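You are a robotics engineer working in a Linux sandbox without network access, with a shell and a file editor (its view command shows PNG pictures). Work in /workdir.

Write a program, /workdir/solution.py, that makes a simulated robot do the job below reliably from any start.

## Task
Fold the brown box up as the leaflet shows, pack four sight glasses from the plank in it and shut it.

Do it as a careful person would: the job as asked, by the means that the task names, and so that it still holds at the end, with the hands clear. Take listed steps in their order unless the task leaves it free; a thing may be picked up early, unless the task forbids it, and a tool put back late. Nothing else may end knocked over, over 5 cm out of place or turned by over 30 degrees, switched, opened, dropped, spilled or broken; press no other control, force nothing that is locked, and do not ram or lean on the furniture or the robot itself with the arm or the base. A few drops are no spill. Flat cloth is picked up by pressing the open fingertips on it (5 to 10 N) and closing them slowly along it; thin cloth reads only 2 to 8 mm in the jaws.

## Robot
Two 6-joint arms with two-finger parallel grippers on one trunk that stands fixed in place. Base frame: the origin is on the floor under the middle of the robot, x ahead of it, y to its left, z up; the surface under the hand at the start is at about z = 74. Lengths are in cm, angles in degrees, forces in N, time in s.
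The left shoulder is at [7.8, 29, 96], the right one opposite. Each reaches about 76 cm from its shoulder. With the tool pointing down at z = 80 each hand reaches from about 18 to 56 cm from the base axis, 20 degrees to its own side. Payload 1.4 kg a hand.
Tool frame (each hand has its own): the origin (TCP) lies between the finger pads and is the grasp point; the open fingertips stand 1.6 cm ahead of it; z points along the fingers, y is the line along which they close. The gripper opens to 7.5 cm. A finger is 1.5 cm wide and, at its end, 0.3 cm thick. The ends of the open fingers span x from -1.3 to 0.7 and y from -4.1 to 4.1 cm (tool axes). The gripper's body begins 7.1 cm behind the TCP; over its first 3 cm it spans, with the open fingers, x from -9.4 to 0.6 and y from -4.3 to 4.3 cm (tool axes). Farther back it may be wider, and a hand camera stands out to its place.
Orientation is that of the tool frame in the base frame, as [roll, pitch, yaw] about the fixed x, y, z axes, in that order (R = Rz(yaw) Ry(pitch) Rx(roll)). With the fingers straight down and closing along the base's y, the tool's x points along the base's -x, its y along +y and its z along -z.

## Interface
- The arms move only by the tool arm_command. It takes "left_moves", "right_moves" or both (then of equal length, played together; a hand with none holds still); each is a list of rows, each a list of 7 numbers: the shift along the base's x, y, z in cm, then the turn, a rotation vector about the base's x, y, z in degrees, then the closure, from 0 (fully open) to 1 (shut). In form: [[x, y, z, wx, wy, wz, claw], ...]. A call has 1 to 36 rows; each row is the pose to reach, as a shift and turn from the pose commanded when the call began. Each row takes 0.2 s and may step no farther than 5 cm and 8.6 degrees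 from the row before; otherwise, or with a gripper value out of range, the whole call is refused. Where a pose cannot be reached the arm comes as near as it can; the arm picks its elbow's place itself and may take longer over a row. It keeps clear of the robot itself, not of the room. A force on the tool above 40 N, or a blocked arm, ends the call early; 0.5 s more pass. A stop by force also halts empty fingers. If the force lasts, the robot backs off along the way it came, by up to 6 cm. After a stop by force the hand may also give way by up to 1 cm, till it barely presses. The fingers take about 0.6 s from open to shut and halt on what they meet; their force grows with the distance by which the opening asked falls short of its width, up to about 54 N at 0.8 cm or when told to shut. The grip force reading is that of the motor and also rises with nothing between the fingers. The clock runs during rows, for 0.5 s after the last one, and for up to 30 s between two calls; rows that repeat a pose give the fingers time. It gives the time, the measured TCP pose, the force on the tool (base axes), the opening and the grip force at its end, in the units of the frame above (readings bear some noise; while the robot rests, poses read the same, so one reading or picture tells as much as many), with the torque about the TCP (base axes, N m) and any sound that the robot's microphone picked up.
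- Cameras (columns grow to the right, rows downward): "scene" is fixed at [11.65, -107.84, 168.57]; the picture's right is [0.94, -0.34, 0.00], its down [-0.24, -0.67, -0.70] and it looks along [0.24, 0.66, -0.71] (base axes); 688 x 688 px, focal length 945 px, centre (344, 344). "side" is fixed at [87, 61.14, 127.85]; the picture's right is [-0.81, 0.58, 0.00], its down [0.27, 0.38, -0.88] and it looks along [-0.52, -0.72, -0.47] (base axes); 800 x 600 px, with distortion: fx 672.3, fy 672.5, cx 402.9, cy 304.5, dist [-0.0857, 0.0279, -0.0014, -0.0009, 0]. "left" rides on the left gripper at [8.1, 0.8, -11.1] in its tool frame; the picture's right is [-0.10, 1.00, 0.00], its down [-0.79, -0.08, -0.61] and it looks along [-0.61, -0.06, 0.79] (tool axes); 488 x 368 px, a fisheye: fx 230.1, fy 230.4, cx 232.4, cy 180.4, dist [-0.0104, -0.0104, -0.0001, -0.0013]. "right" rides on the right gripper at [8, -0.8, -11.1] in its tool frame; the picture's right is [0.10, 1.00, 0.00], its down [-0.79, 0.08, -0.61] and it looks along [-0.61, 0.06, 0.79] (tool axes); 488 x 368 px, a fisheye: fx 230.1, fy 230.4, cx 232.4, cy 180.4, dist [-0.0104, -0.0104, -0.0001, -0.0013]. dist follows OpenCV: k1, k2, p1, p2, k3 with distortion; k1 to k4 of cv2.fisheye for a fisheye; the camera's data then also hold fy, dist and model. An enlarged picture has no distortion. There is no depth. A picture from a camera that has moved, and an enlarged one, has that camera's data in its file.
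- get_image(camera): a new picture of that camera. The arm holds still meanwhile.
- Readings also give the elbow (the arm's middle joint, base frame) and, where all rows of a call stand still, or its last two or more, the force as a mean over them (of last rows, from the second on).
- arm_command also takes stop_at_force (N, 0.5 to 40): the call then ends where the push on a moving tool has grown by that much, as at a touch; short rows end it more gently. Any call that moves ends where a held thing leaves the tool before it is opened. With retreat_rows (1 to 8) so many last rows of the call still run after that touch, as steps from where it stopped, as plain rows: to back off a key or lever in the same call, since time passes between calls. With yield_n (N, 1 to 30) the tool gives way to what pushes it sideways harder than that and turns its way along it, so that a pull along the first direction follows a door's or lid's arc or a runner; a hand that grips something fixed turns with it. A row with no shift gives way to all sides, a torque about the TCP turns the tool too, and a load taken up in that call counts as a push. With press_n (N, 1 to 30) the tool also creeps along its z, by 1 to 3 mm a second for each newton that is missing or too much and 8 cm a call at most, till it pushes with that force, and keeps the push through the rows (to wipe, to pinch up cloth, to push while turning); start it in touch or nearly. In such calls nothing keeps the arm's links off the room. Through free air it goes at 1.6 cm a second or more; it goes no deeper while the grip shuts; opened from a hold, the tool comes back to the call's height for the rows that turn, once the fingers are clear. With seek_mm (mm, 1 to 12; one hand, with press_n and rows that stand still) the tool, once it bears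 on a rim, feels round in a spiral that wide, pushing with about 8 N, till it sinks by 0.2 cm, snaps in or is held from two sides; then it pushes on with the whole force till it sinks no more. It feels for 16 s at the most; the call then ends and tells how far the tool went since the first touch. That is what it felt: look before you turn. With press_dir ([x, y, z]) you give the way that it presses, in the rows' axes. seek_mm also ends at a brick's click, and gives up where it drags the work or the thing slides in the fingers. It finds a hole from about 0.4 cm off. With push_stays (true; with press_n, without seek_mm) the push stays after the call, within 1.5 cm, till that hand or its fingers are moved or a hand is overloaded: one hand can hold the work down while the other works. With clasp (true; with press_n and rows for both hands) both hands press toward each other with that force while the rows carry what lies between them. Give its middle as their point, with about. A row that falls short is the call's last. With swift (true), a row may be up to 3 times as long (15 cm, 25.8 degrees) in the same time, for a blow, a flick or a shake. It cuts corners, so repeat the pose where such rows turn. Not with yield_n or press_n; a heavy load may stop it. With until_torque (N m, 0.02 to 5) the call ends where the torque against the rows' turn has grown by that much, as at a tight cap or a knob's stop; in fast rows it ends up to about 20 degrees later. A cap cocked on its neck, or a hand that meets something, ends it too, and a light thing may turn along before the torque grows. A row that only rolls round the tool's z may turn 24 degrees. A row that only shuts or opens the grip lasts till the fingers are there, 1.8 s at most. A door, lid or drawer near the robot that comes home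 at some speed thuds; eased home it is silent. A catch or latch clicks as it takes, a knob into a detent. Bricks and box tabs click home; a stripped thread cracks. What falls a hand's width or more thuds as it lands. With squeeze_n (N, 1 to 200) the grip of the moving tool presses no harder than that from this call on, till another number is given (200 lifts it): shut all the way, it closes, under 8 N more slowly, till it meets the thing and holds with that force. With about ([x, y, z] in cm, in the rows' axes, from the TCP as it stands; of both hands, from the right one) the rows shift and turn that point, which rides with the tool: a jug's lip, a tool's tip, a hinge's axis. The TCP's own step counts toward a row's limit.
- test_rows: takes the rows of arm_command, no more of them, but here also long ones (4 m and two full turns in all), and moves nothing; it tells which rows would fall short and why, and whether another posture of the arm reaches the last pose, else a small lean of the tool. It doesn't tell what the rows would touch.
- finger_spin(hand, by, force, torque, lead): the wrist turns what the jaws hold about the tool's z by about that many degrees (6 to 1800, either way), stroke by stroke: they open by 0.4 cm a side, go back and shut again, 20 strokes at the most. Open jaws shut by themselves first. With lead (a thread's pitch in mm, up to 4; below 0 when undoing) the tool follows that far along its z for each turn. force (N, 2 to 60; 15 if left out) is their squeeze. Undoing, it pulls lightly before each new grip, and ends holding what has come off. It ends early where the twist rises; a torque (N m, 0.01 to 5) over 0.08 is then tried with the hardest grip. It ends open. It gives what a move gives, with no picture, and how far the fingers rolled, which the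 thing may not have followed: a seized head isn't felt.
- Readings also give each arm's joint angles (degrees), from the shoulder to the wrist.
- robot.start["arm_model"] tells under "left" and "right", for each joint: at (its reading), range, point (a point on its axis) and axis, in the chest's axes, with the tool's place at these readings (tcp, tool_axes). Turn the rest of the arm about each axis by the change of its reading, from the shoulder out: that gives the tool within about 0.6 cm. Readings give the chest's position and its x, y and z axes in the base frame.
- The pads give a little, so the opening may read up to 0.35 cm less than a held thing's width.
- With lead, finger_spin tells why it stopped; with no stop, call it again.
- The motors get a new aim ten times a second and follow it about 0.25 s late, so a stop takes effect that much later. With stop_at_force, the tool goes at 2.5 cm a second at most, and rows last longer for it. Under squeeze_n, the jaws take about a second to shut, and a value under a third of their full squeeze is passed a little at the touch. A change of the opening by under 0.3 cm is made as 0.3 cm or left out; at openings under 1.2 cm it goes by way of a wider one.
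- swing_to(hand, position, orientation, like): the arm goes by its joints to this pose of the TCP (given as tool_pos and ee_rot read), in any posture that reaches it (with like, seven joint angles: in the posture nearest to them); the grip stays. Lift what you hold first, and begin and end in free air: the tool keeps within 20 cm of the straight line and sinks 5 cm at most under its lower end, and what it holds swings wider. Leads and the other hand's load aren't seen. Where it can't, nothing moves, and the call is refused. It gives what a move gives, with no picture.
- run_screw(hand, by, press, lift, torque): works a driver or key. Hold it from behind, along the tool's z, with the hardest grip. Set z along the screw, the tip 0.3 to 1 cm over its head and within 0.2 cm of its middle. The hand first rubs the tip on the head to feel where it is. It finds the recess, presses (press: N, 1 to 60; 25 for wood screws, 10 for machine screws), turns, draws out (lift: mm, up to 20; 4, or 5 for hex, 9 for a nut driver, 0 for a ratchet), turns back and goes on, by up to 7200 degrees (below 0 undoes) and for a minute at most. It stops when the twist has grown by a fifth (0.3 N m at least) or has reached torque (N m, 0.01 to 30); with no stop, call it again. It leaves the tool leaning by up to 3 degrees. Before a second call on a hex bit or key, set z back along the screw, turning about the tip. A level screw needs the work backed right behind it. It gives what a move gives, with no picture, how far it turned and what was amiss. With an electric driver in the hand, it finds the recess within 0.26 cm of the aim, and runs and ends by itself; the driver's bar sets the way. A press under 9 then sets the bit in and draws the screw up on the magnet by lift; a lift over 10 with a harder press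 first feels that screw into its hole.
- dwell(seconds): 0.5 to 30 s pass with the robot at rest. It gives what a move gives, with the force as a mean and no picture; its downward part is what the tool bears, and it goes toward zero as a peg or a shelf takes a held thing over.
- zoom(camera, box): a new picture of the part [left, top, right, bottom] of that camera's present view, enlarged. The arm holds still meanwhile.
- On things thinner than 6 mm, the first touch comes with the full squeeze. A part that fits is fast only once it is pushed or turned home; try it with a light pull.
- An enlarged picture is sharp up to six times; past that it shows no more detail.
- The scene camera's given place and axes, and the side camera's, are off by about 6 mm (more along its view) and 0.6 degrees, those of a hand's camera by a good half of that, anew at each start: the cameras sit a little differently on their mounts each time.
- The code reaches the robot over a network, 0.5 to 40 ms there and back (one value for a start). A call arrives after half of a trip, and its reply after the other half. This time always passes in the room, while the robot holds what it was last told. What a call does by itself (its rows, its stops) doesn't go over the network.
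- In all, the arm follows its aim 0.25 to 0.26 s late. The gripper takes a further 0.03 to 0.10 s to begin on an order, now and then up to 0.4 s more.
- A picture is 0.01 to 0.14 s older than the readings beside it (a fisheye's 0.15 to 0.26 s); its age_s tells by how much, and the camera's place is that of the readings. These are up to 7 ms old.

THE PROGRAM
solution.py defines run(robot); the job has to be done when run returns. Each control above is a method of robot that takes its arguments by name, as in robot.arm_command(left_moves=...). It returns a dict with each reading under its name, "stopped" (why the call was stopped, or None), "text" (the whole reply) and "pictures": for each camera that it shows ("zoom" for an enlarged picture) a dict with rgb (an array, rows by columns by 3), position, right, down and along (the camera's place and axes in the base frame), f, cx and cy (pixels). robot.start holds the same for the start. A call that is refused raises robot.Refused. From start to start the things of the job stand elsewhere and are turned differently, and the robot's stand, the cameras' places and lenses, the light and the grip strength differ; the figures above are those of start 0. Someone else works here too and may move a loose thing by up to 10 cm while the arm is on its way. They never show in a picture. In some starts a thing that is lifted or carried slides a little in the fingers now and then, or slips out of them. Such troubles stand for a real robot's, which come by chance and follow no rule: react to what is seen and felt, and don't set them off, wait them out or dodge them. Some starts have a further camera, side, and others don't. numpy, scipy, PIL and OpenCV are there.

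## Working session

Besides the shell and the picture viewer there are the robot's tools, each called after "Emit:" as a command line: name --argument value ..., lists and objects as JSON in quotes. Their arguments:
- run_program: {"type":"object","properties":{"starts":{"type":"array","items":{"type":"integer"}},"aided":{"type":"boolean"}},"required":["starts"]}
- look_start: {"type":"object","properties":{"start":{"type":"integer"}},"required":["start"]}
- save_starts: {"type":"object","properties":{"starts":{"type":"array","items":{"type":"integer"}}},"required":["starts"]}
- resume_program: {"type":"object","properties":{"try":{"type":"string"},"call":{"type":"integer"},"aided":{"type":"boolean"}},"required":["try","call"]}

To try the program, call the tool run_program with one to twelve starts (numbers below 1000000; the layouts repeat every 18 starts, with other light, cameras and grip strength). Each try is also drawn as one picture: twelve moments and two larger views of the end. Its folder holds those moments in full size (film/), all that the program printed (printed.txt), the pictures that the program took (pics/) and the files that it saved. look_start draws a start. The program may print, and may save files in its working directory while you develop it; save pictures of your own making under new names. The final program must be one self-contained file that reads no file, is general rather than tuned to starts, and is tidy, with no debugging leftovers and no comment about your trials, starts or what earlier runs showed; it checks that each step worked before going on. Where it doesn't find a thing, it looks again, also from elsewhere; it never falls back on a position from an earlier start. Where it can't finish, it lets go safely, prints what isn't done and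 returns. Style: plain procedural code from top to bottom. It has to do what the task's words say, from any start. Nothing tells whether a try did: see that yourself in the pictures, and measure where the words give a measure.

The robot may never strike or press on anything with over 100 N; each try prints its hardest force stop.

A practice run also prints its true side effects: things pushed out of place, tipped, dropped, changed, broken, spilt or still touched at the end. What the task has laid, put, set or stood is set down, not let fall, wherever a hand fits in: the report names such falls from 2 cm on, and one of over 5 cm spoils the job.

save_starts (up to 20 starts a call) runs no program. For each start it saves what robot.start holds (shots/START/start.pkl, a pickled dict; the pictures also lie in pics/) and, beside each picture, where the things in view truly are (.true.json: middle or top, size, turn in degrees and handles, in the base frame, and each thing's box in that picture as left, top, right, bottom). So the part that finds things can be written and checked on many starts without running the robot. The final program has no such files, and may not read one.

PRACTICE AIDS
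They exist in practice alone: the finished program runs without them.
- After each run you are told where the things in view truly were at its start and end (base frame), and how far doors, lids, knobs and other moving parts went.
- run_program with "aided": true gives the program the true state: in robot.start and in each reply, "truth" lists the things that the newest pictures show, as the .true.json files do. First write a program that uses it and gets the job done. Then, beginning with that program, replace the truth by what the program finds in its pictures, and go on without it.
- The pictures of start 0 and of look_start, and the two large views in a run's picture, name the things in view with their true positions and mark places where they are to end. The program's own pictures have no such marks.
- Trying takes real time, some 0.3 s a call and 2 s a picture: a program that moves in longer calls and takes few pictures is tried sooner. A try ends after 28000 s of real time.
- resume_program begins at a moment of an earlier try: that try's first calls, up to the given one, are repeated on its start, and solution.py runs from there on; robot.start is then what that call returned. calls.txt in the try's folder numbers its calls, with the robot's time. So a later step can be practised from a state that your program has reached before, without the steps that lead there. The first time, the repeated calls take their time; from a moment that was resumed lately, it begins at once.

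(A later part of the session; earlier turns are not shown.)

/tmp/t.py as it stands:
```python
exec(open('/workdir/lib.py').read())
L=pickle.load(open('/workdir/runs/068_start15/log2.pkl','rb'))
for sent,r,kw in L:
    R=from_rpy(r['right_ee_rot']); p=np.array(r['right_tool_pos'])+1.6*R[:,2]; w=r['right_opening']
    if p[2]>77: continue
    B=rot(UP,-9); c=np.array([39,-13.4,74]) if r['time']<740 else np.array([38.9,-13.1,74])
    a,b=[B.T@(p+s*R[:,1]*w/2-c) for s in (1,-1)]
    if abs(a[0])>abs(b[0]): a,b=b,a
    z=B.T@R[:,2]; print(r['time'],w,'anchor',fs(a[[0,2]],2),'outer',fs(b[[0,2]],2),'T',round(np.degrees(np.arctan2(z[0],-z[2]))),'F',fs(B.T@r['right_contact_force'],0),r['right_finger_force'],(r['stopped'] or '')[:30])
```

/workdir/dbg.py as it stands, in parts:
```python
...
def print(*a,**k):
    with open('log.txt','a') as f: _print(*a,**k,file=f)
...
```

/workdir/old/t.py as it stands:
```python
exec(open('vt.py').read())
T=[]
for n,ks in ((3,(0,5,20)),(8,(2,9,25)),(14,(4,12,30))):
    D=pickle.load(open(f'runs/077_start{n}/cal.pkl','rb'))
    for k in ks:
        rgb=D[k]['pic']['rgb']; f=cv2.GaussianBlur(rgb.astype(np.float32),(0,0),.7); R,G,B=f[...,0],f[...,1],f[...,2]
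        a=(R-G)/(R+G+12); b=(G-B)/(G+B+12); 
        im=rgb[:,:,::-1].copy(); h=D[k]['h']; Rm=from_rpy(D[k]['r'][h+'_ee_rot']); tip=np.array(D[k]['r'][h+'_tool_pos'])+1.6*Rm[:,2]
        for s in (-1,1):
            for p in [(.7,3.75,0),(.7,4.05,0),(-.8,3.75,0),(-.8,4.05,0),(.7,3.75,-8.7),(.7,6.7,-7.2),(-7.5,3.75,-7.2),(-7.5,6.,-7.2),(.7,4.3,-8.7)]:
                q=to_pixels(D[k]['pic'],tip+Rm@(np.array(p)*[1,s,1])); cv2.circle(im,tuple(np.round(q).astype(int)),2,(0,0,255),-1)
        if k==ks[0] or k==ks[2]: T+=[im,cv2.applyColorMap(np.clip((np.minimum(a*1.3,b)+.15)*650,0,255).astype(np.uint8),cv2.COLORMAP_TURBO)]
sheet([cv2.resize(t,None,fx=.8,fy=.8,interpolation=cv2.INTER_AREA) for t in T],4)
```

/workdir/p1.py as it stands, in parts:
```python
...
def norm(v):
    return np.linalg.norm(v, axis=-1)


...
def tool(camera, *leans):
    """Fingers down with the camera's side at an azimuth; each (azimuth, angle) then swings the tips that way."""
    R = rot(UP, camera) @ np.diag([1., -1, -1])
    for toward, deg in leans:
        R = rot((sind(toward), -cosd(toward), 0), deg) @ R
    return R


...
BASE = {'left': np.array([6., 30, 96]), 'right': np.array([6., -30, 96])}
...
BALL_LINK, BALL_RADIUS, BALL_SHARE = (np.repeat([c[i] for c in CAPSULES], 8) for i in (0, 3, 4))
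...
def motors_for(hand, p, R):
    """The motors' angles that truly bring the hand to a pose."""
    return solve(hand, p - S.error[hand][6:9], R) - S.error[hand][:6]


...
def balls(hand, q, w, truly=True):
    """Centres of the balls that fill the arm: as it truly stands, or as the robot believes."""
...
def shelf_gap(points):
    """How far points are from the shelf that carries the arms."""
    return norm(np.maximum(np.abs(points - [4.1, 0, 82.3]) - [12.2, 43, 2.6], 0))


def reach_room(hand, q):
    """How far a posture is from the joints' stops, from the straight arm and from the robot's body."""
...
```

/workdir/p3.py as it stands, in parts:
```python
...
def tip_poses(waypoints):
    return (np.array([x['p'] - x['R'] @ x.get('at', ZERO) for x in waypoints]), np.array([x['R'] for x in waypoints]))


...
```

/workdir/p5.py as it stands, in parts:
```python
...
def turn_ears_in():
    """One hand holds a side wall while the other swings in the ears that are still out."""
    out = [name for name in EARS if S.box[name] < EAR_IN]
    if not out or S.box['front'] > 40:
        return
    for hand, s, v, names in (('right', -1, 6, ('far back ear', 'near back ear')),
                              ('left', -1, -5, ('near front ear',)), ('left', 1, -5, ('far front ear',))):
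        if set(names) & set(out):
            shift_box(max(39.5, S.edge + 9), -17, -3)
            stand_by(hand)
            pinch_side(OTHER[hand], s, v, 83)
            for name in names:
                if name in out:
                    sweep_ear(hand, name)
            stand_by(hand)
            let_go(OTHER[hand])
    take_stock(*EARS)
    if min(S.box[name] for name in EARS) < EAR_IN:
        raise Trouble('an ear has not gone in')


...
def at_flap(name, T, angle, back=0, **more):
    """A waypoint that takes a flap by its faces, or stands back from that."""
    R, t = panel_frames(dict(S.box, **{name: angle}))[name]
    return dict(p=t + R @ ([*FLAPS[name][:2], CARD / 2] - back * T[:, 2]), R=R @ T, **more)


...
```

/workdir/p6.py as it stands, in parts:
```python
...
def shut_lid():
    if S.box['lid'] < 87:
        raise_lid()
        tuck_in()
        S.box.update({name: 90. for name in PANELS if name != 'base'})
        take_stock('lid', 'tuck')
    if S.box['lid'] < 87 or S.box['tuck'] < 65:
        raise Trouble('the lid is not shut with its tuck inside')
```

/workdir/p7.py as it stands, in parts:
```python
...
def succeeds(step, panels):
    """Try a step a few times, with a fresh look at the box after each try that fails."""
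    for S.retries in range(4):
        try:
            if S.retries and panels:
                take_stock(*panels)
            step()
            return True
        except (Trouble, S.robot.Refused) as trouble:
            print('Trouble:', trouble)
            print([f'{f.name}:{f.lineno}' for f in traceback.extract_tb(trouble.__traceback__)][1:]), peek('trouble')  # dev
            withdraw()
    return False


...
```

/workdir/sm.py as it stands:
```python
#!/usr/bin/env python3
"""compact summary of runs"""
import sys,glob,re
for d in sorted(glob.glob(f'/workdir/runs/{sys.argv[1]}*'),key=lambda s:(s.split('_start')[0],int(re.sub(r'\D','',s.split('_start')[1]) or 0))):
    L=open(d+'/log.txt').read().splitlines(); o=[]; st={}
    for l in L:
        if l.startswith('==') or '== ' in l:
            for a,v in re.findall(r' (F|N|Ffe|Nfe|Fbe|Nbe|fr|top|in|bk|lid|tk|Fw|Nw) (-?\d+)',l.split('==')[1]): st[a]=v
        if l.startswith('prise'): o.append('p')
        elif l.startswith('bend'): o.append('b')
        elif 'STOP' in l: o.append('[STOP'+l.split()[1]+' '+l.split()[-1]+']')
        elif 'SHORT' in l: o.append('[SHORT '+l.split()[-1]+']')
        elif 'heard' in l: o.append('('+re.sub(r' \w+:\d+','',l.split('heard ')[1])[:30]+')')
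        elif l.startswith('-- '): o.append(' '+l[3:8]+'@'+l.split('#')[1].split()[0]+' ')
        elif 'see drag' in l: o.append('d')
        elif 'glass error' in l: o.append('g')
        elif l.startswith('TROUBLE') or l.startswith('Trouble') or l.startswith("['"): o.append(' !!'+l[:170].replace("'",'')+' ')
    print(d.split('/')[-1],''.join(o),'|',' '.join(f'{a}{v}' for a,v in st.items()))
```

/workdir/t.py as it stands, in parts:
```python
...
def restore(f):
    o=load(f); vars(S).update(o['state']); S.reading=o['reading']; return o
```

```bash
cd /workdir && sed -i "s/elif l.startswith('TROUBLE') or l.startswith('Trouble') or l.startswith(\"\['\"):/elif l.startswith('TROUBLE') or l.startswith('Trouble'):/" sm.py && ./sm.py 102 | sed 's/.*raise@/@/; s/Trouble: //g; s/\(\[SHORT[^]]*\]\)\(\[SHORT[^]]*\]\)\+/\1+/g; s/the lid is not shut with its tuck inside/LID/g; s/an ear has not gone in/EAR/g' | cut -c1-330; for s in 18 19 20 21 24 26 32 33 34 35; do echo -n "$s: "; grep -A2 -m1 "near front ear', '" runs/102_start$s/log.txt | tail -2 | tr '\n' ' ' | cut -c1-190; echo; done
```

```text
@474  !!EAR  turn_@593 [STOP623 roll_front:1310](click, click) make_@657 [STOP699 go:771][SHORT go:771][STOP700 crease_flap:1436][SHORT crease_flap:1436][STOP702 crease_flap:1440][SHORT crease_flap:1440] !!a flap of the lid has sprung back  fold_@856  bend_@875 gggg pack_@995  !!LID  !!LID  !!LID  !!LID  !!TROUBLE gave up []  | 
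@394  turn_@460 (click, click) make_@525  fold_@647  bend_@665 gggg pack_@780  !!LID  !!LID  !!LID  shut_@871  | N89 Nbe89 Nfe91 F90 Fbe89 Ffe92 fr91 top83 in96 Fw94 tk84 Nw96 lid95 bk87
@442  turn_@504 (click, click) make_@566  fold_@693  bend_@713 gggg pack_@831  !!LID  !!LID  !!LID  !!LID  !!TROUBLE gave up []  | N87 Nbe88 Nfe89 F88 Fbe90 Ffe90 fr91 top73 in106 Fw96 tk89 Nw96 bk88 lid92
@497  turn_@571 (click, click) make_@633  fold_@761  bend_@781 gggg pack_@897  !!LID  !!LID  !!LID  !!LID  !!TROUBLE gave up []  | N88 Nbe90 Nfe90 F88 Fbe89 Ffe90 fr90 top77 bk90 in102 Fw96 tk88 Nw96 lid92
@446  turn_@504 (click, click) make_@562 [SHORT go:771]+ | N88 Nbe88 Nfe90 F89 Fbe84 Ffe90 fr91 top90 in91 Fw118
@566 [STOP623 sweep_ear:1251][STOP625 sweep_ear:1253] !!EAR  turn_@698 (click, click) make_@784  !!a flap of the lid has sprung back  fold_@931  bend_@951 gggg pack_@1069  !!LID  !!LID  !!LID  !!LID  !!TROUBLE gave up []  | N89 Nfe90 F90 Fbe91 Ffe90 Nbe88 fr91 top80 in99 Fw96 tk85 Nw96 bk87 lid95
@380 [STOP412 sweep_ear:1251] !!EAR [STOP487 sweep_ear:1251] !!EAR  turn_@531 (click, click) make_@597  !!a flap of the lid has sprung back  fold_@764  bend_@781 gggg pack_@906  !!LID  !!LID  !!LID  !!LID  !!TROUBLE gave up []  | N90 Nbe89 F90 Fbe88 Nfe90 Ffe90 fr91 top83 in94 Fw95 tk85 Nw100 bk88 lid95
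@526 [STOP546 sweep_ear:1251] !!EAR  !!EAR  !!EAR  !!EAR  !!TROUBLE gave up []  | N83 Nbe-44 Nfe57 F71 Fbe85 Ffe88
@441  !!EAR [STOP543 sweep_ear:1251] !!EAR  !!there is no free way for the left hand  !!there is no free way for the left hand  !!TROUBLE gave up []  | N80 Nbe87 Nfe62 F80 Fbe87 Ffe82
@486  turn_@550 [STOP578 roll_front:1310](click, click) make_@614  fold_@746  bend_@768 gggg pack_@891  !!the lid jams  !!LID  shut_@955  | N90 Nbe89 Nfe91 F89 Fbe90 Ffe90 fr91 top86 in94 lid86 Fw95 tk90 Nw97 bk86
@595  !!EAR  turn_@713 [STOP740 roll_front:1310](click, click) make_@775  fold_@902  bend_@919 gggg pack_@1035  !!LID  !!LID  !!LID  !!LID  !!TROUBLE gave up []  | N88 Nbe89 F90 Fbe88 Nfe91 Ffe92 fr91 top86 in94 tk83 Fw96 Nw96 bk87 lid95
@429  turn_@512 (click, click) make_@574  fold_@706  bend_@728 gggg pack_@863  !!LID  !!LID  !!LID  !!LID  !!TROUBLE gave up []  | N88 Nbe88 Nfe88 F89 Fbe89 Ffe91 fr90 top83 in94 Fw93 tk88 Nw97 bk87 lid93
18:   ear l -5.41 6.15 1.67 |e 0.7 1.3 0.4 |r 3 0 2 |F 5 15 19 | 3.59 0.2 == bent #527 t673 box 39.5 -19.8 -16 (e -0.31 0.65 2.8) N 82 Nfe 121 

19:   ear l -6.60 4.77 1.61 |e -0.5 -0.1 0.3 |r -0 1 -0 |F 1 1 4 | 3.61 0.1 == bent #432 t572 box 40.0 -18.2 -4 (e -0.90 0.49 -0.5) Nfe 156 

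20:   ear l -5.88 5.70 1.78 |e 0.3 0.9 0.5 |r 2 -0 1 |F 2 14 17 | 3.58 0.1 == bent #476 t628 box 39.0 -17.6 -6 (e -0.10 -0.01 1.0) Nfe 133 

21:   ear l -5.85 5.66 1.84 |e 0.3 0.8 0.5 |r 2 1 1 |F 7 12 18 | 3.59 0.0 == bent #539 t675 box 39.2 -18.0 -7 (e -0.04 0.02 1.6) Nfe 129 

24:    STOP 623 stopped in row 25 (left hand): the force on the tool passed  succeeds:1753 turn_ears_in:1270 sweep_ear:1251   ear l -8.47 10.29 2.66 |e 0.0 0.0 0.0 |r 0 0 0 |F 3 0 7 | 3.71 7.2 

26:    STOP 412 stopped in row 26 (left hand): the force on the tool passed  succeeds:1753 turn_ears_in:1270 sweep_ear:1251   ear l -7.96 9.82 2.65 |e 0.0 0.0 0.0 |r 0 0 0 |F -4 4 3 | 3.62 0.0 

32:   ear l -5.32 6.46 1.95 |e 0.8 1.6 0.7 |r 4 -0 3 |F 4 20 25 | 3.55 0.0 == bent #493 t658 box 39.3 -14.3 -9 (e -0.37 0.52 1.5) Nfe 116 

33:   ear l -5.76 5.64 1.80 |e 0.4 0.8 0.5 |r 2 0 2 |F 1 12 16 | 3.57 0.0 == bent #523 t667 box 39.1 -18.3 -8 (e -0.33 0.71 1.6) Nfe 135 

34:   ear l -5.13 6.23 1.92 |e 1.0 1.4 0.6 |r 3 -0 3 |F 7 16 22 | 3.62 0.4 == bent #652 t822 box 39.6 -25.6 -4 (e -0.69 0.94 1.6) N 82 Nfe 118 

35:   ear l -6.26 4.96 1.78 |e -0.1 0.1 0.5 |r 0 1 0 |F 2 5 7 | 3.61 0.1 == bent #484 t629 box 39.9 -17.0 -2 (e -0.50 0.32 0.3) Nfe 152 
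```

```bash
cd /workdir && cp solution.py old/v12/sol102.py; sed -n '1310p;1436p;1440p' solution.py; echo 23; grep -m3 SHORT runs/102_start23/log.txt | cut -c1-330; grep -B3 -m1 SHORT runs/102_start23/log.txt | head -3 | cut -c1-150; for s in 18 24 26; do echo "## $s"; sed -n '/-- make_front/,/-- fold/p' runs/102_start$s/log.txt | grep -v "see approach\|see crease\|== trouble\|== stock\|^\['fold\|wing r \|tuck r " | sed 's/succeeds.*crease_lid:[0-9]* //; s/box [-0-9. ]*(e [-0-9. ]*)//' | cut -c1-210 | head -20; done
```

```text
        move(hand, waypoint(side, *way), step=.6, turn=4)
    move(hand, at_flap(name, T, 0), step=1.5)
    move(hand, *(at_flap(name, T, angle) for angle in np.linspace(0, most, 9)[1:]), turn=6)
23
   SHORT right hand out of reach, approached as far as the arm can row 4 (row 4: the arm would meet the robot's body; short by 0.5 cm and 5.0 degrees) succeeds:1753 fold_lid_flaps:1487 crease_lid:1455 crease_flap:1435 hover:777 go:771
   SHORT right hand out of reach, approached as far as the arm can row 1 (row 1: the arm would meet the robot's body; short by 0.5 cm and 6.0 degrees) succeeds:1753 fold_lid_flaps:1487 crease_lid:1455 crease_flap:1435 hover:777 go:771
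   SHORT right hand out of reach, approached as far as the arm can row 1 (row 1: the arm would meet the robot's body; short by 0.6 cm and 6.0 degrees) succeeds:1753 fold_lid_flaps:1487 crease_lid:1455 crease_flap:1435 hover:777 go:771
== rolled #588 t830 box 38.5 -4.4 -24 tilt 36 Fw 118
near wing 7.8 [ 41.   0.   0. -65.  38.] [ 1. -0.  0.]
== see crease_flap:1434 #599 t852 box 35.8 -2.2 -66 tilt 37
## 18
-- make_front done #657 t891 cpu 7
  pinch l 0.07 8.28 1.56 |e 0.1 -0.1 -0.0 |r -0 0 0 |F 1 -1 3 | 0.86 53.6
far wing 10.0 [ 46.  -5.   0. -38.  38.] [-1.   0.3  0. ]
== rolled #687 t934 box 42.6 -10.1 -36 tilt 39 lid -6 tk -18 Fw 114
near wing 6.0 [ 47.   2.   0. -65.  31.] [ 1.  -0.3  0. ]
   STOP 699 stopped in row 8 (right hand): the arm was blocked (forearm  crease_flap:1435 hover:777 go:771
   SHORT right hand out of reach, approached as far as the arm can row 8 (row 8: the arm would meet the robot's body; short by 0.7 cm and 9.0 degrees) crease_flap:1435 hover:777 go:771
   STOP 700 stopped in row 3 (right hand): the arm was blocked (forearm  crease_flap:1436
   SHORT right hand out of reach, approached as far as the arm can row 3 (row 3: the arm would meet the robot's body; short by 0.7 cm and 6.0 degrees) crease_flap:1436
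   STOP 702 stopped in row 3 (right hand): the arm was blocked (forearm  crease_flap:1440
   SHORT right hand out of reach, approached as far as the arm can row 3 (row 3: the arm would meet the robot's body; short by 0.6 cm and 4.0 degrees) crease_flap:1440
== rolled #703 t964 box 40.6 -1.0 -63 tilt 31
tuck 12.7 [44. -6.  0. -1. 25.] [-0.7  0.7 -0. ]
== rolled #720 t1004 box 43.6 -13.9 -3 tilt 26 tk 109 Fw 57
near wing 5.9 [ 48.   2.   0. -45.  46.] [ 1.  -0.3  0. ]
== rolled #741 t1045 box 44.0 -1.9 -45 tilt 47 top 88 in 93 tk 32 Nw 117
== held #776 t1093 box 38.7 -12.0 -8 tilt 1 lid 0 Nw 172
== held #799 t1119  Fw 168
== see take_stock:827 #805 t1129  tk 42(56) Fw 93(95)
Trouble: a flap of the lid has sprung back
## 24
-- make_front done #784 t1045 cpu 9
  pinch l 0.11 8.21 1.41 |e 0.1 -0.1 -0.2 |r -0 -0 -0 |F -2 2 1 | 0.88 59.6
far wing 13.3 [ 51.   2.   0. -29.  27.] [-1.  0.  0.]
== rolled #809 t1085 box 47.2 -6.0 -28 tilt 27 Fw 114
near wing 9.0 [51.  2.  0. -8. 29.] [-0.9  0.4 -0. ]
== rolled #831 t1127 box 48.9 -6.2 -7 tilt 30 tk -22 Nw 116
tuck 13.9 [47.  1.  0.  2. 22.] [-0.8  0.6 -0. ]
== rolled #852 t1165 box 46.7 -7.3 3 tilt 21 tk 107 Fw 57
== held #886 t1209  Nw 172
== held #910 t1235  Fw 172
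== see take_stock:827 #916 t1246  top 82(86) Fw 96(95)
Trouble: a flap of the lid has sprung back
== see take_stock:827 #926 t1255  Fw 96(104) Nw 96(72)
== see take_stock:827 #931 t1260  Fw 96(104)
-- fold_lid_flaps done #931 t1260 cpu 15
## 26
-- make_front done #597 t840 cpu 6
  pinch l 0.16 8.48 1.46 |e 0.2 0.1 -0.1 |r 0 -0 0 |F 3 -2 4 | 0.88 35.7
far wing 13.3 [ 50.   1.   0. -29.  29.] [-1.  0.  0.]
== rolled #628 t886 box 46.7 -5.2 -28 tilt 28 Fw 116
near wing 9.5 [51.  1.  0. -8. 29.] [-0.9  0.4 -0. ]
== rolled #648 t925 box 50.1 -6.3 -8 tilt 28 tk -21 Nw 117
tuck 14.1 [47.  2.  0.  2. 22.] [-0.8  0.6 -0. ]
== rolled #668 t962 box 48.1 -5.2 2 tilt 21 tk 107 Fw 58
== held #699 t1004  Nw 172
== held #721 t1028  Fw 172
== see take_stock:827 #727 t1038  top 84(86) Fw 95(95)
Trouble: a flap of the lid has sprung back
== see take_stock:827 #737 t1048  tk 54(36) Nw 96(76)
== held #758 t1071  Nw 172
== see take_stock:827 #764 t1079  tk 54(44) Fw 95(104) Nw 101(95)
-- fold_lid_flaps done #764 t1079 cpu 15
```

```bash
cd /workdir && for s in 20 21 24 19 33; do echo "## $s"; sed -n '/== 90 /,/-- make_front/p' runs/102_start$s/log.txt | grep -v "see approach" | sed 's/succeeds.*make_front:[0-9]* //; s/box [-0-9. ]*(e/(e/' | cut -c1-150; done; echo "## 33 lid";  sed -n '/-- pack/,$p' runs/102_start33/log.txt | grep -v "see approach" | sed 's/box [-0-9. ]*(e/(e/' | cut -c1-130 | head -32
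```

```text
## 20
== 90 #528 t721 box 38.4 -17.5 -3 tilt 2 F 92 N 76 Nfe 89 fr 88
   l -4.35 9.11 6.33 |e -0.4 0.5 -0.7 |r 1 1 0 |F -2 4 1 | 0.0 39.0
== shut #535 t730 (e 0.14 -0.81 -1.6) N 87 fr 91 top 57 in 122
   l -3.75 8.42 1.16 |e 0.3 0.1 -0.2 |r 0 -1 1 |F 2 -3 2 | 0.83 46.8
== see click_tabs:1329 #544 t743 box 38.7 -13.3 -5 tilt 1 top 58(75) in 121(105)
== sq 15 #558 t764 (e 0.17 -0.76 -0.0) F 88 Ffe 90 top 73 in 108
   r 6.55 7.79 4.66 |e -0.1 -0.1 -0.1 |r -0 -0 -0 |F -0 0 16 | 0.0 39.6
   heard click, click click_tabs:1338
== sq 40 #561 t768 (e 0.27 -0.76 -0.0) top 80 in 100
   r 6.53 7.75 4.57 |e -0.1 -0.2 -0.2 |r -0 -0 -0 |F 0 1 16 | 0.0 39.1
-- make_front done #566 t784 cpu 7
## 21
== 90 #595 t762 (e 1.12 -1.14 -1.1) F 88 N 75 Ffe 90 Nfe 90 fr 90 top 4 bk 3
   l -4.34 8.94 6.78 |e -0.3 0.3 -0.2 |r 0 -0 -0 |F -2 4 0 | 0.0 44.0
== shut #602 t770 (e 1.02 -1.04 -1.1) N 88 top 71 in 110
   l -3.69 8.48 1.58 |e 0.3 0.2 0.2 |r 0 -1 0 |F 1 -3 2 | 0.88 22.7
== see click_tabs:1329 #612 t781 (e 0.10 -0.65 0.0)
== sq 15 #625 t800 (e 0.20 -0.75 0.0)
   r 6.62 8.37 4.67 |e 0.0 0.1 -0.2 |r -0 -0 0 |F -1 -1 18 | 0.0 43.7
   heard click, click click_tabs:1338
== sq 40 #628 t804 (e 0.20 -0.85 0.0) top 83 in 98
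   r 6.64 8.32 4.57 |e 0.0 0.1 -0.3 |r -0 0 0 |F -1 -1 16 | 0.0 43.7
-- make_front done #633 t821 cpu 7
## 24
== 90 #743 t979 (e 0.43 0.60 -1.5) F 90 N 68 Ffe 90 Nfe 93 fr 91 top 9 in 6
   l -3.93 8.70 7.12 |e 0.1 0.1 0.1 |r -0 -1 0 |F -3 7 3 | 0.0 42.7
== shut #750 t987 (e 0.23 0.90 -1.5) N 89 Nfe 90 top 69 in 111
   l -3.46 8.42 1.77 |e 0.5 0.1 0.4 |r 0 -1 1 |F -0 -1 5 | 0.84 39.0
== see click_tabs:1329 #760 t1002 box 38.9 -15.6 -5 tilt 1 top 68(75) in 112(105)
   heard click, click click_tabs:1338
== sq 15 #779 t1028 (e 0.68 0.39 2.1) top 86 in 95
   r 6.56 8.09 4.44 |e 0.1 0.0 -0.1 |r -0 -0 0 |F -2 -2 16 | 0.0 41.4
-- make_front done #784 t1045 cpu 9
## 19
== 90 #485 t660 (e 0.01 0.29 -1.8) F 90 Nfe 91 fr 91 top 5 in 3
   l -4.07 8.38 7.27 |e -0.1 -0.3 0.3 |r -1 -0 -0 |F -2 4 1 | 0.0 39.9
== shut #492 t669 (e -0.09 0.39 -1.8) N 89 top 69 in 111
   l -3.52 8.16 1.52 |e 0.5 -0.1 0.1 |r -0 -2 1 |F -2 3 2 | 0.87 35.0
== see click_tabs:1329 #502 t684 box 39.0 -14.3 -5 tilt 1
   heard click, click click_tabs:1338
== sq 15 #520 t707 (e -0.46 0.08 0.2) top 88 in 92
   r 6.69 8.02 4.47 |e -0.2 0.0 -0.2 |r -0 1 -0 |F -0 0 16 | 0.0 39.6
-- make_front done #525 t724 cpu 8
## 33
== 90 #573 t752 (e 0.44 -0.06 -1.6) F 89 N 76 Ffe 90 Nfe 91 fr 91 top 7 in 5
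   l -4.03 8.41 6.95 |e -0.0 -0.2 -0.0 |r -0 -0 -0 |F -2 4 2 | 0.0 40.6
   STOP 578 stopped in row 1 (left hand): the held thing left the tool;  roll_front:1310
== shut #581 t762 (e 0.34 0.04 -1.6) N 90 top 69 in 111
   l -3.75 8.24 1.48 |e 0.3 -0.1 0.1 |r 0 -1 1 |F -0 -1 8 | 0.84 53.0
== see click_tabs:1329 #591 t777 (e 0.03 0.35 -0.6)
   heard click, click click_tabs:1338
== sq 15 #609 t801 (e 0.53 -0.15 2.4) top 90 in 91
   r 6.45 7.86 4.43 |e 0.0 -0.0 -0.2 |r -1 -1 0 |F -1 -0 15 | 0.0 37.9
-- make_front done #614 t818 cpu 7
## 33 lid
-- pack_glasses done #891 t1213 cpu 9
== up #911 t1240 (e -0.18 -0.17 0.2) Fbe 90 bk 91 lid 6
   r 0.50 -8.29 7.68 |e 0.5 0.7 0.2 |r -0 -3 -2 |F -2 -1 1 | 0.0 40.7
== L20 #914 t1242 (e -0.18 -0.17 0.2) lid 16
   r -0.05 -7.42 8.27 |e -0.1 0.1 -0.1 |r 0 -2 -1 |F -2 -2 0 | 0.0 40.6
== L40 #917 t1244 (e -0.08 -0.37 1.2) lid 37
   r -0.48 -5.33 8.45 |e -0.5 0.0 -0.4 |r 0 -2 -1 |F -2 -2 2 | 0.0 39.9
== L55 #920 t1246 (e -0.08 -0.27 1.2) lid 54
   r -0.60 -2.53 8.73 |e -0.6 0.1 -0.3 |r 1 -2 -0 |F -2 -1 1 | 0.0 40.7
== L68 #923 t1248 (e 0.02 -0.27 2.2) lid 69
   r -0.59 0.22 7.84 |e -0.6 0.2 -0.5 |r 1 -2 -0 |F -3 -2 1 | 0.0 40.2
== L75 #926 t1250 (e 0.02 -0.27 2.2) lid 76
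   r -0.48 1.11 6.99 |e -0.5 0.2 -0.3 |r 2 -2 0 |F -0 -1 1 | 0.0 40.3
== guided #932 t1258 (e -0.08 -0.17 2.2) tk 110
   l -0.04 7.00 5.07 |e -0.0 0.1 -0.2 |r 1 -0 -0 |F -4 8 -3 | 0.0 35.7
   r -0.46 1.08 7.13 |e -0.5 0.2 -0.2 |r 2 -2 0 |F -0 -6 7 | 0.0 40.5
== L79 #935 t1259 (e -0.08 -0.17 2.2) lid 79
   r -0.53 1.28 6.45 |e -0.5 -0.0 -0.2 |r 1 -1 0 |F -2 -10 13 | 0.0 40.5
Trouble: the lid jams
['shut_lid:1717', 'tuck_in:1701', 'swing_lid:1666']
== trouble #936 t1259 (e -0.08 -0.17 2.2)
== see take_stock:827 #945 t1278 (e -0.09 0.11 0.4) bk 86(80) lid 86(106) tk 90(55)
== stock #945 t1278 (e -0.09 0.11 0.4) bk 86(80) lid 86(106) tk 90(8)
Trouble: the lid is not shut with its tuck inside
['shut_lid:1721']
== trouble #946 t1278 (e -0.09 0.11 0.4)
== see take_stock:827 #955 t1289 (e -0.13 0.22 0.7) bk 86(80) lid 86(93) tk 90(8)
== stock #955 t1289 (e -0.13 0.22 0.7) bk 86(80) lid 86(93)
-- shut_lid done #955 t1289 cpu 8
```

```bash
cd /workdir && grep -h "^69[89] \|^70[0-2] " runs/102_start18/trace.txt | sed 's/crease_flap.* l / l /' | cut -c1-150; grep -n "STOP 699" runs/102_start18/log.txt | cut -c1-200; cat > x3.py <<'E'
exec(open('t.py').read())
for f,T in (('runs/102_start18/look0698.pkl',tool(345,(75,90))),('runs/102_start23/look0599.pkl',tool(0,(90,90)))):
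    if not os.path.exists(f): f=max(g for g in glob.glob(f[:-8]+'*') if g<=f)
    o=restore(f); print(f)
    ways=[at_flap('near wing',T,*x) for x in ((0,5.5),(0,0),(60,0),(120,0),(60,5.5))]
    q=motors_for('right',*tip_poses(ways)); print(q.round(0),reach_room('right',q).round(1),np.array([w['p'] for w in ways]).round(0))
    b=balls('right',q[0],0,False); 
    for l in range(4): print(l,(shelf_gap(b)-BALL_RADIUS)[BALL_LINK==l].min().round(1),(norm(b[:,:2]-BASE['right'][:2])-BALL_RADIUS-4)[BALL_LINK==l].min().round(1),end=' | ')
    d=cdist(b,b)-BALL_RADIUS-BALL_RADIUS[:,None]
    print([(a,c,d[BALL_LINK==a][:,BALL_LINK==c].min().round(1)) for a,c in ((0,2),(0,3),(1,3))])
E
python3 x3.py; tail -3 runs/102_start23/trace.txt | sed 's/.* l / l /'
```

```text
698 get_image succeeds:1753 fold_lid_flaps:1487 crease_lid:1455 crease_flap:1434 see:1826 see:684 look:1821 look:535 
699 arm_command succeeds:1753 fold_lid_flaps:1487 crease_lid:1455  l 48.0 2.6 77.4 F -0 -1 -0 w 0.86 g 53.6 | r 13.3 -4.3 98.8 F 3 -1 1 w 6.94 g 0.1
700 arm_command succeeds:1753 fold_lid_flaps:1487 crease_lid:1455  l 48.0 2.6 77.4 F -3 2 1 w 0.86 g 53.8 | r 13.5 -4.2 99.0 F 11 -10 -5 w 6.94 g 0.1
701 arm_command succeeds:1753 fold_lid_flaps:1487 crease_lid:1455  l 48.0 2.6 77.4 F -3 1 0 w 0.86 g 53.9 | r 13.7 -4.3 99.0 F 8 -8 -2 w 0.0 g 37.4
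702 arm_command succeeds:1753 fold_lid_flaps:1487 crease_lid:1455  l 48.1 2.5 77.5 F -5 2 0 w 0.86 g 53.7 | r 13.9 -4.0 99.3 F 12 -10 -6 w 0.0 g 38.3
95:   STOP 699 stopped in row 8 (right hand): the arm was blocked (forearm  succeeds:1753 fold_lid_flaps:1487 crease_lid:1455 crease_flap:1435 hover:777 go:771
runs/102_start18/look0698.pkl
[[107.  18. 112.  70. -59. -14.]
 [ 98.  16. 121.  48. -60.   3.]
 [ 85.  -3. 123.  44. -43. -31.]
 [ 67. -29. 145.  27. -22. -65.]
 [ 93.  -6. 115.  62. -45. -42.]] [ 9.   6.   8.4  6.4 12. ] [[11. -2. 95.]
 [16. -1. 92.]
 [18. -2. 94.]
 [19. -4. 94.]
 [14. -3. 98.]]
0 9.0 11.3 | 1 13.0 23.3 | 2 20.9 6.0 | 3 7.0 -6.4 | [(0, 2, np.float64(0.3)), (0, 3, np.float64(6.2)), (1, 3, np.float64(17.2))]
runs/102_start23/look0599.pkl
[[116.   1. 114.  67. -52.  -6.]
 [107.   1. 123.  47. -51.   9.]
 [ 97. -10. 123.  47. -49. -37.]
 [ 91. -27. 135.  46. -46. -88.]
 [108. -10. 115.  67. -51. -52.]] [ 8.5  9.8 11.6  7.8 12.2] [[  9.  -4.  99.]
 [ 13.  -2.  95.]
 [ 14.  -3.  97.]
 [ 15.  -5.  97.]
 [ 10.  -4. 100.]]
0 13.2 8.5 | 1 21.0 20.0 | 2 27.9 -2.7 | 3 7.0 -6.5 | [(0, 2, np.float64(0.2)), (0, 3, np.float64(5.9)), (1, 3, np.float64(17.0))]
 l 38.9 -3.8 78.2 F -1 1 7 w 0.86 g 50.4 | r 29.8 -44.6 97.7 F 1 0 0 w 6.98 g 0.1
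 l 38.7 -3.5 77.8 F 0 -0 1 w 3.98 g 0.0 | r 29.8 -44.6 97.7 F 0 -0 0 w 6.98 g 0.0
 l 38.6 -3.6 84.2 F 1 -1 -1 w 3.98 g 0.1 | r 29.8 -44.6 97.7 F -0 0 0 w 6.98 g 0.2
```

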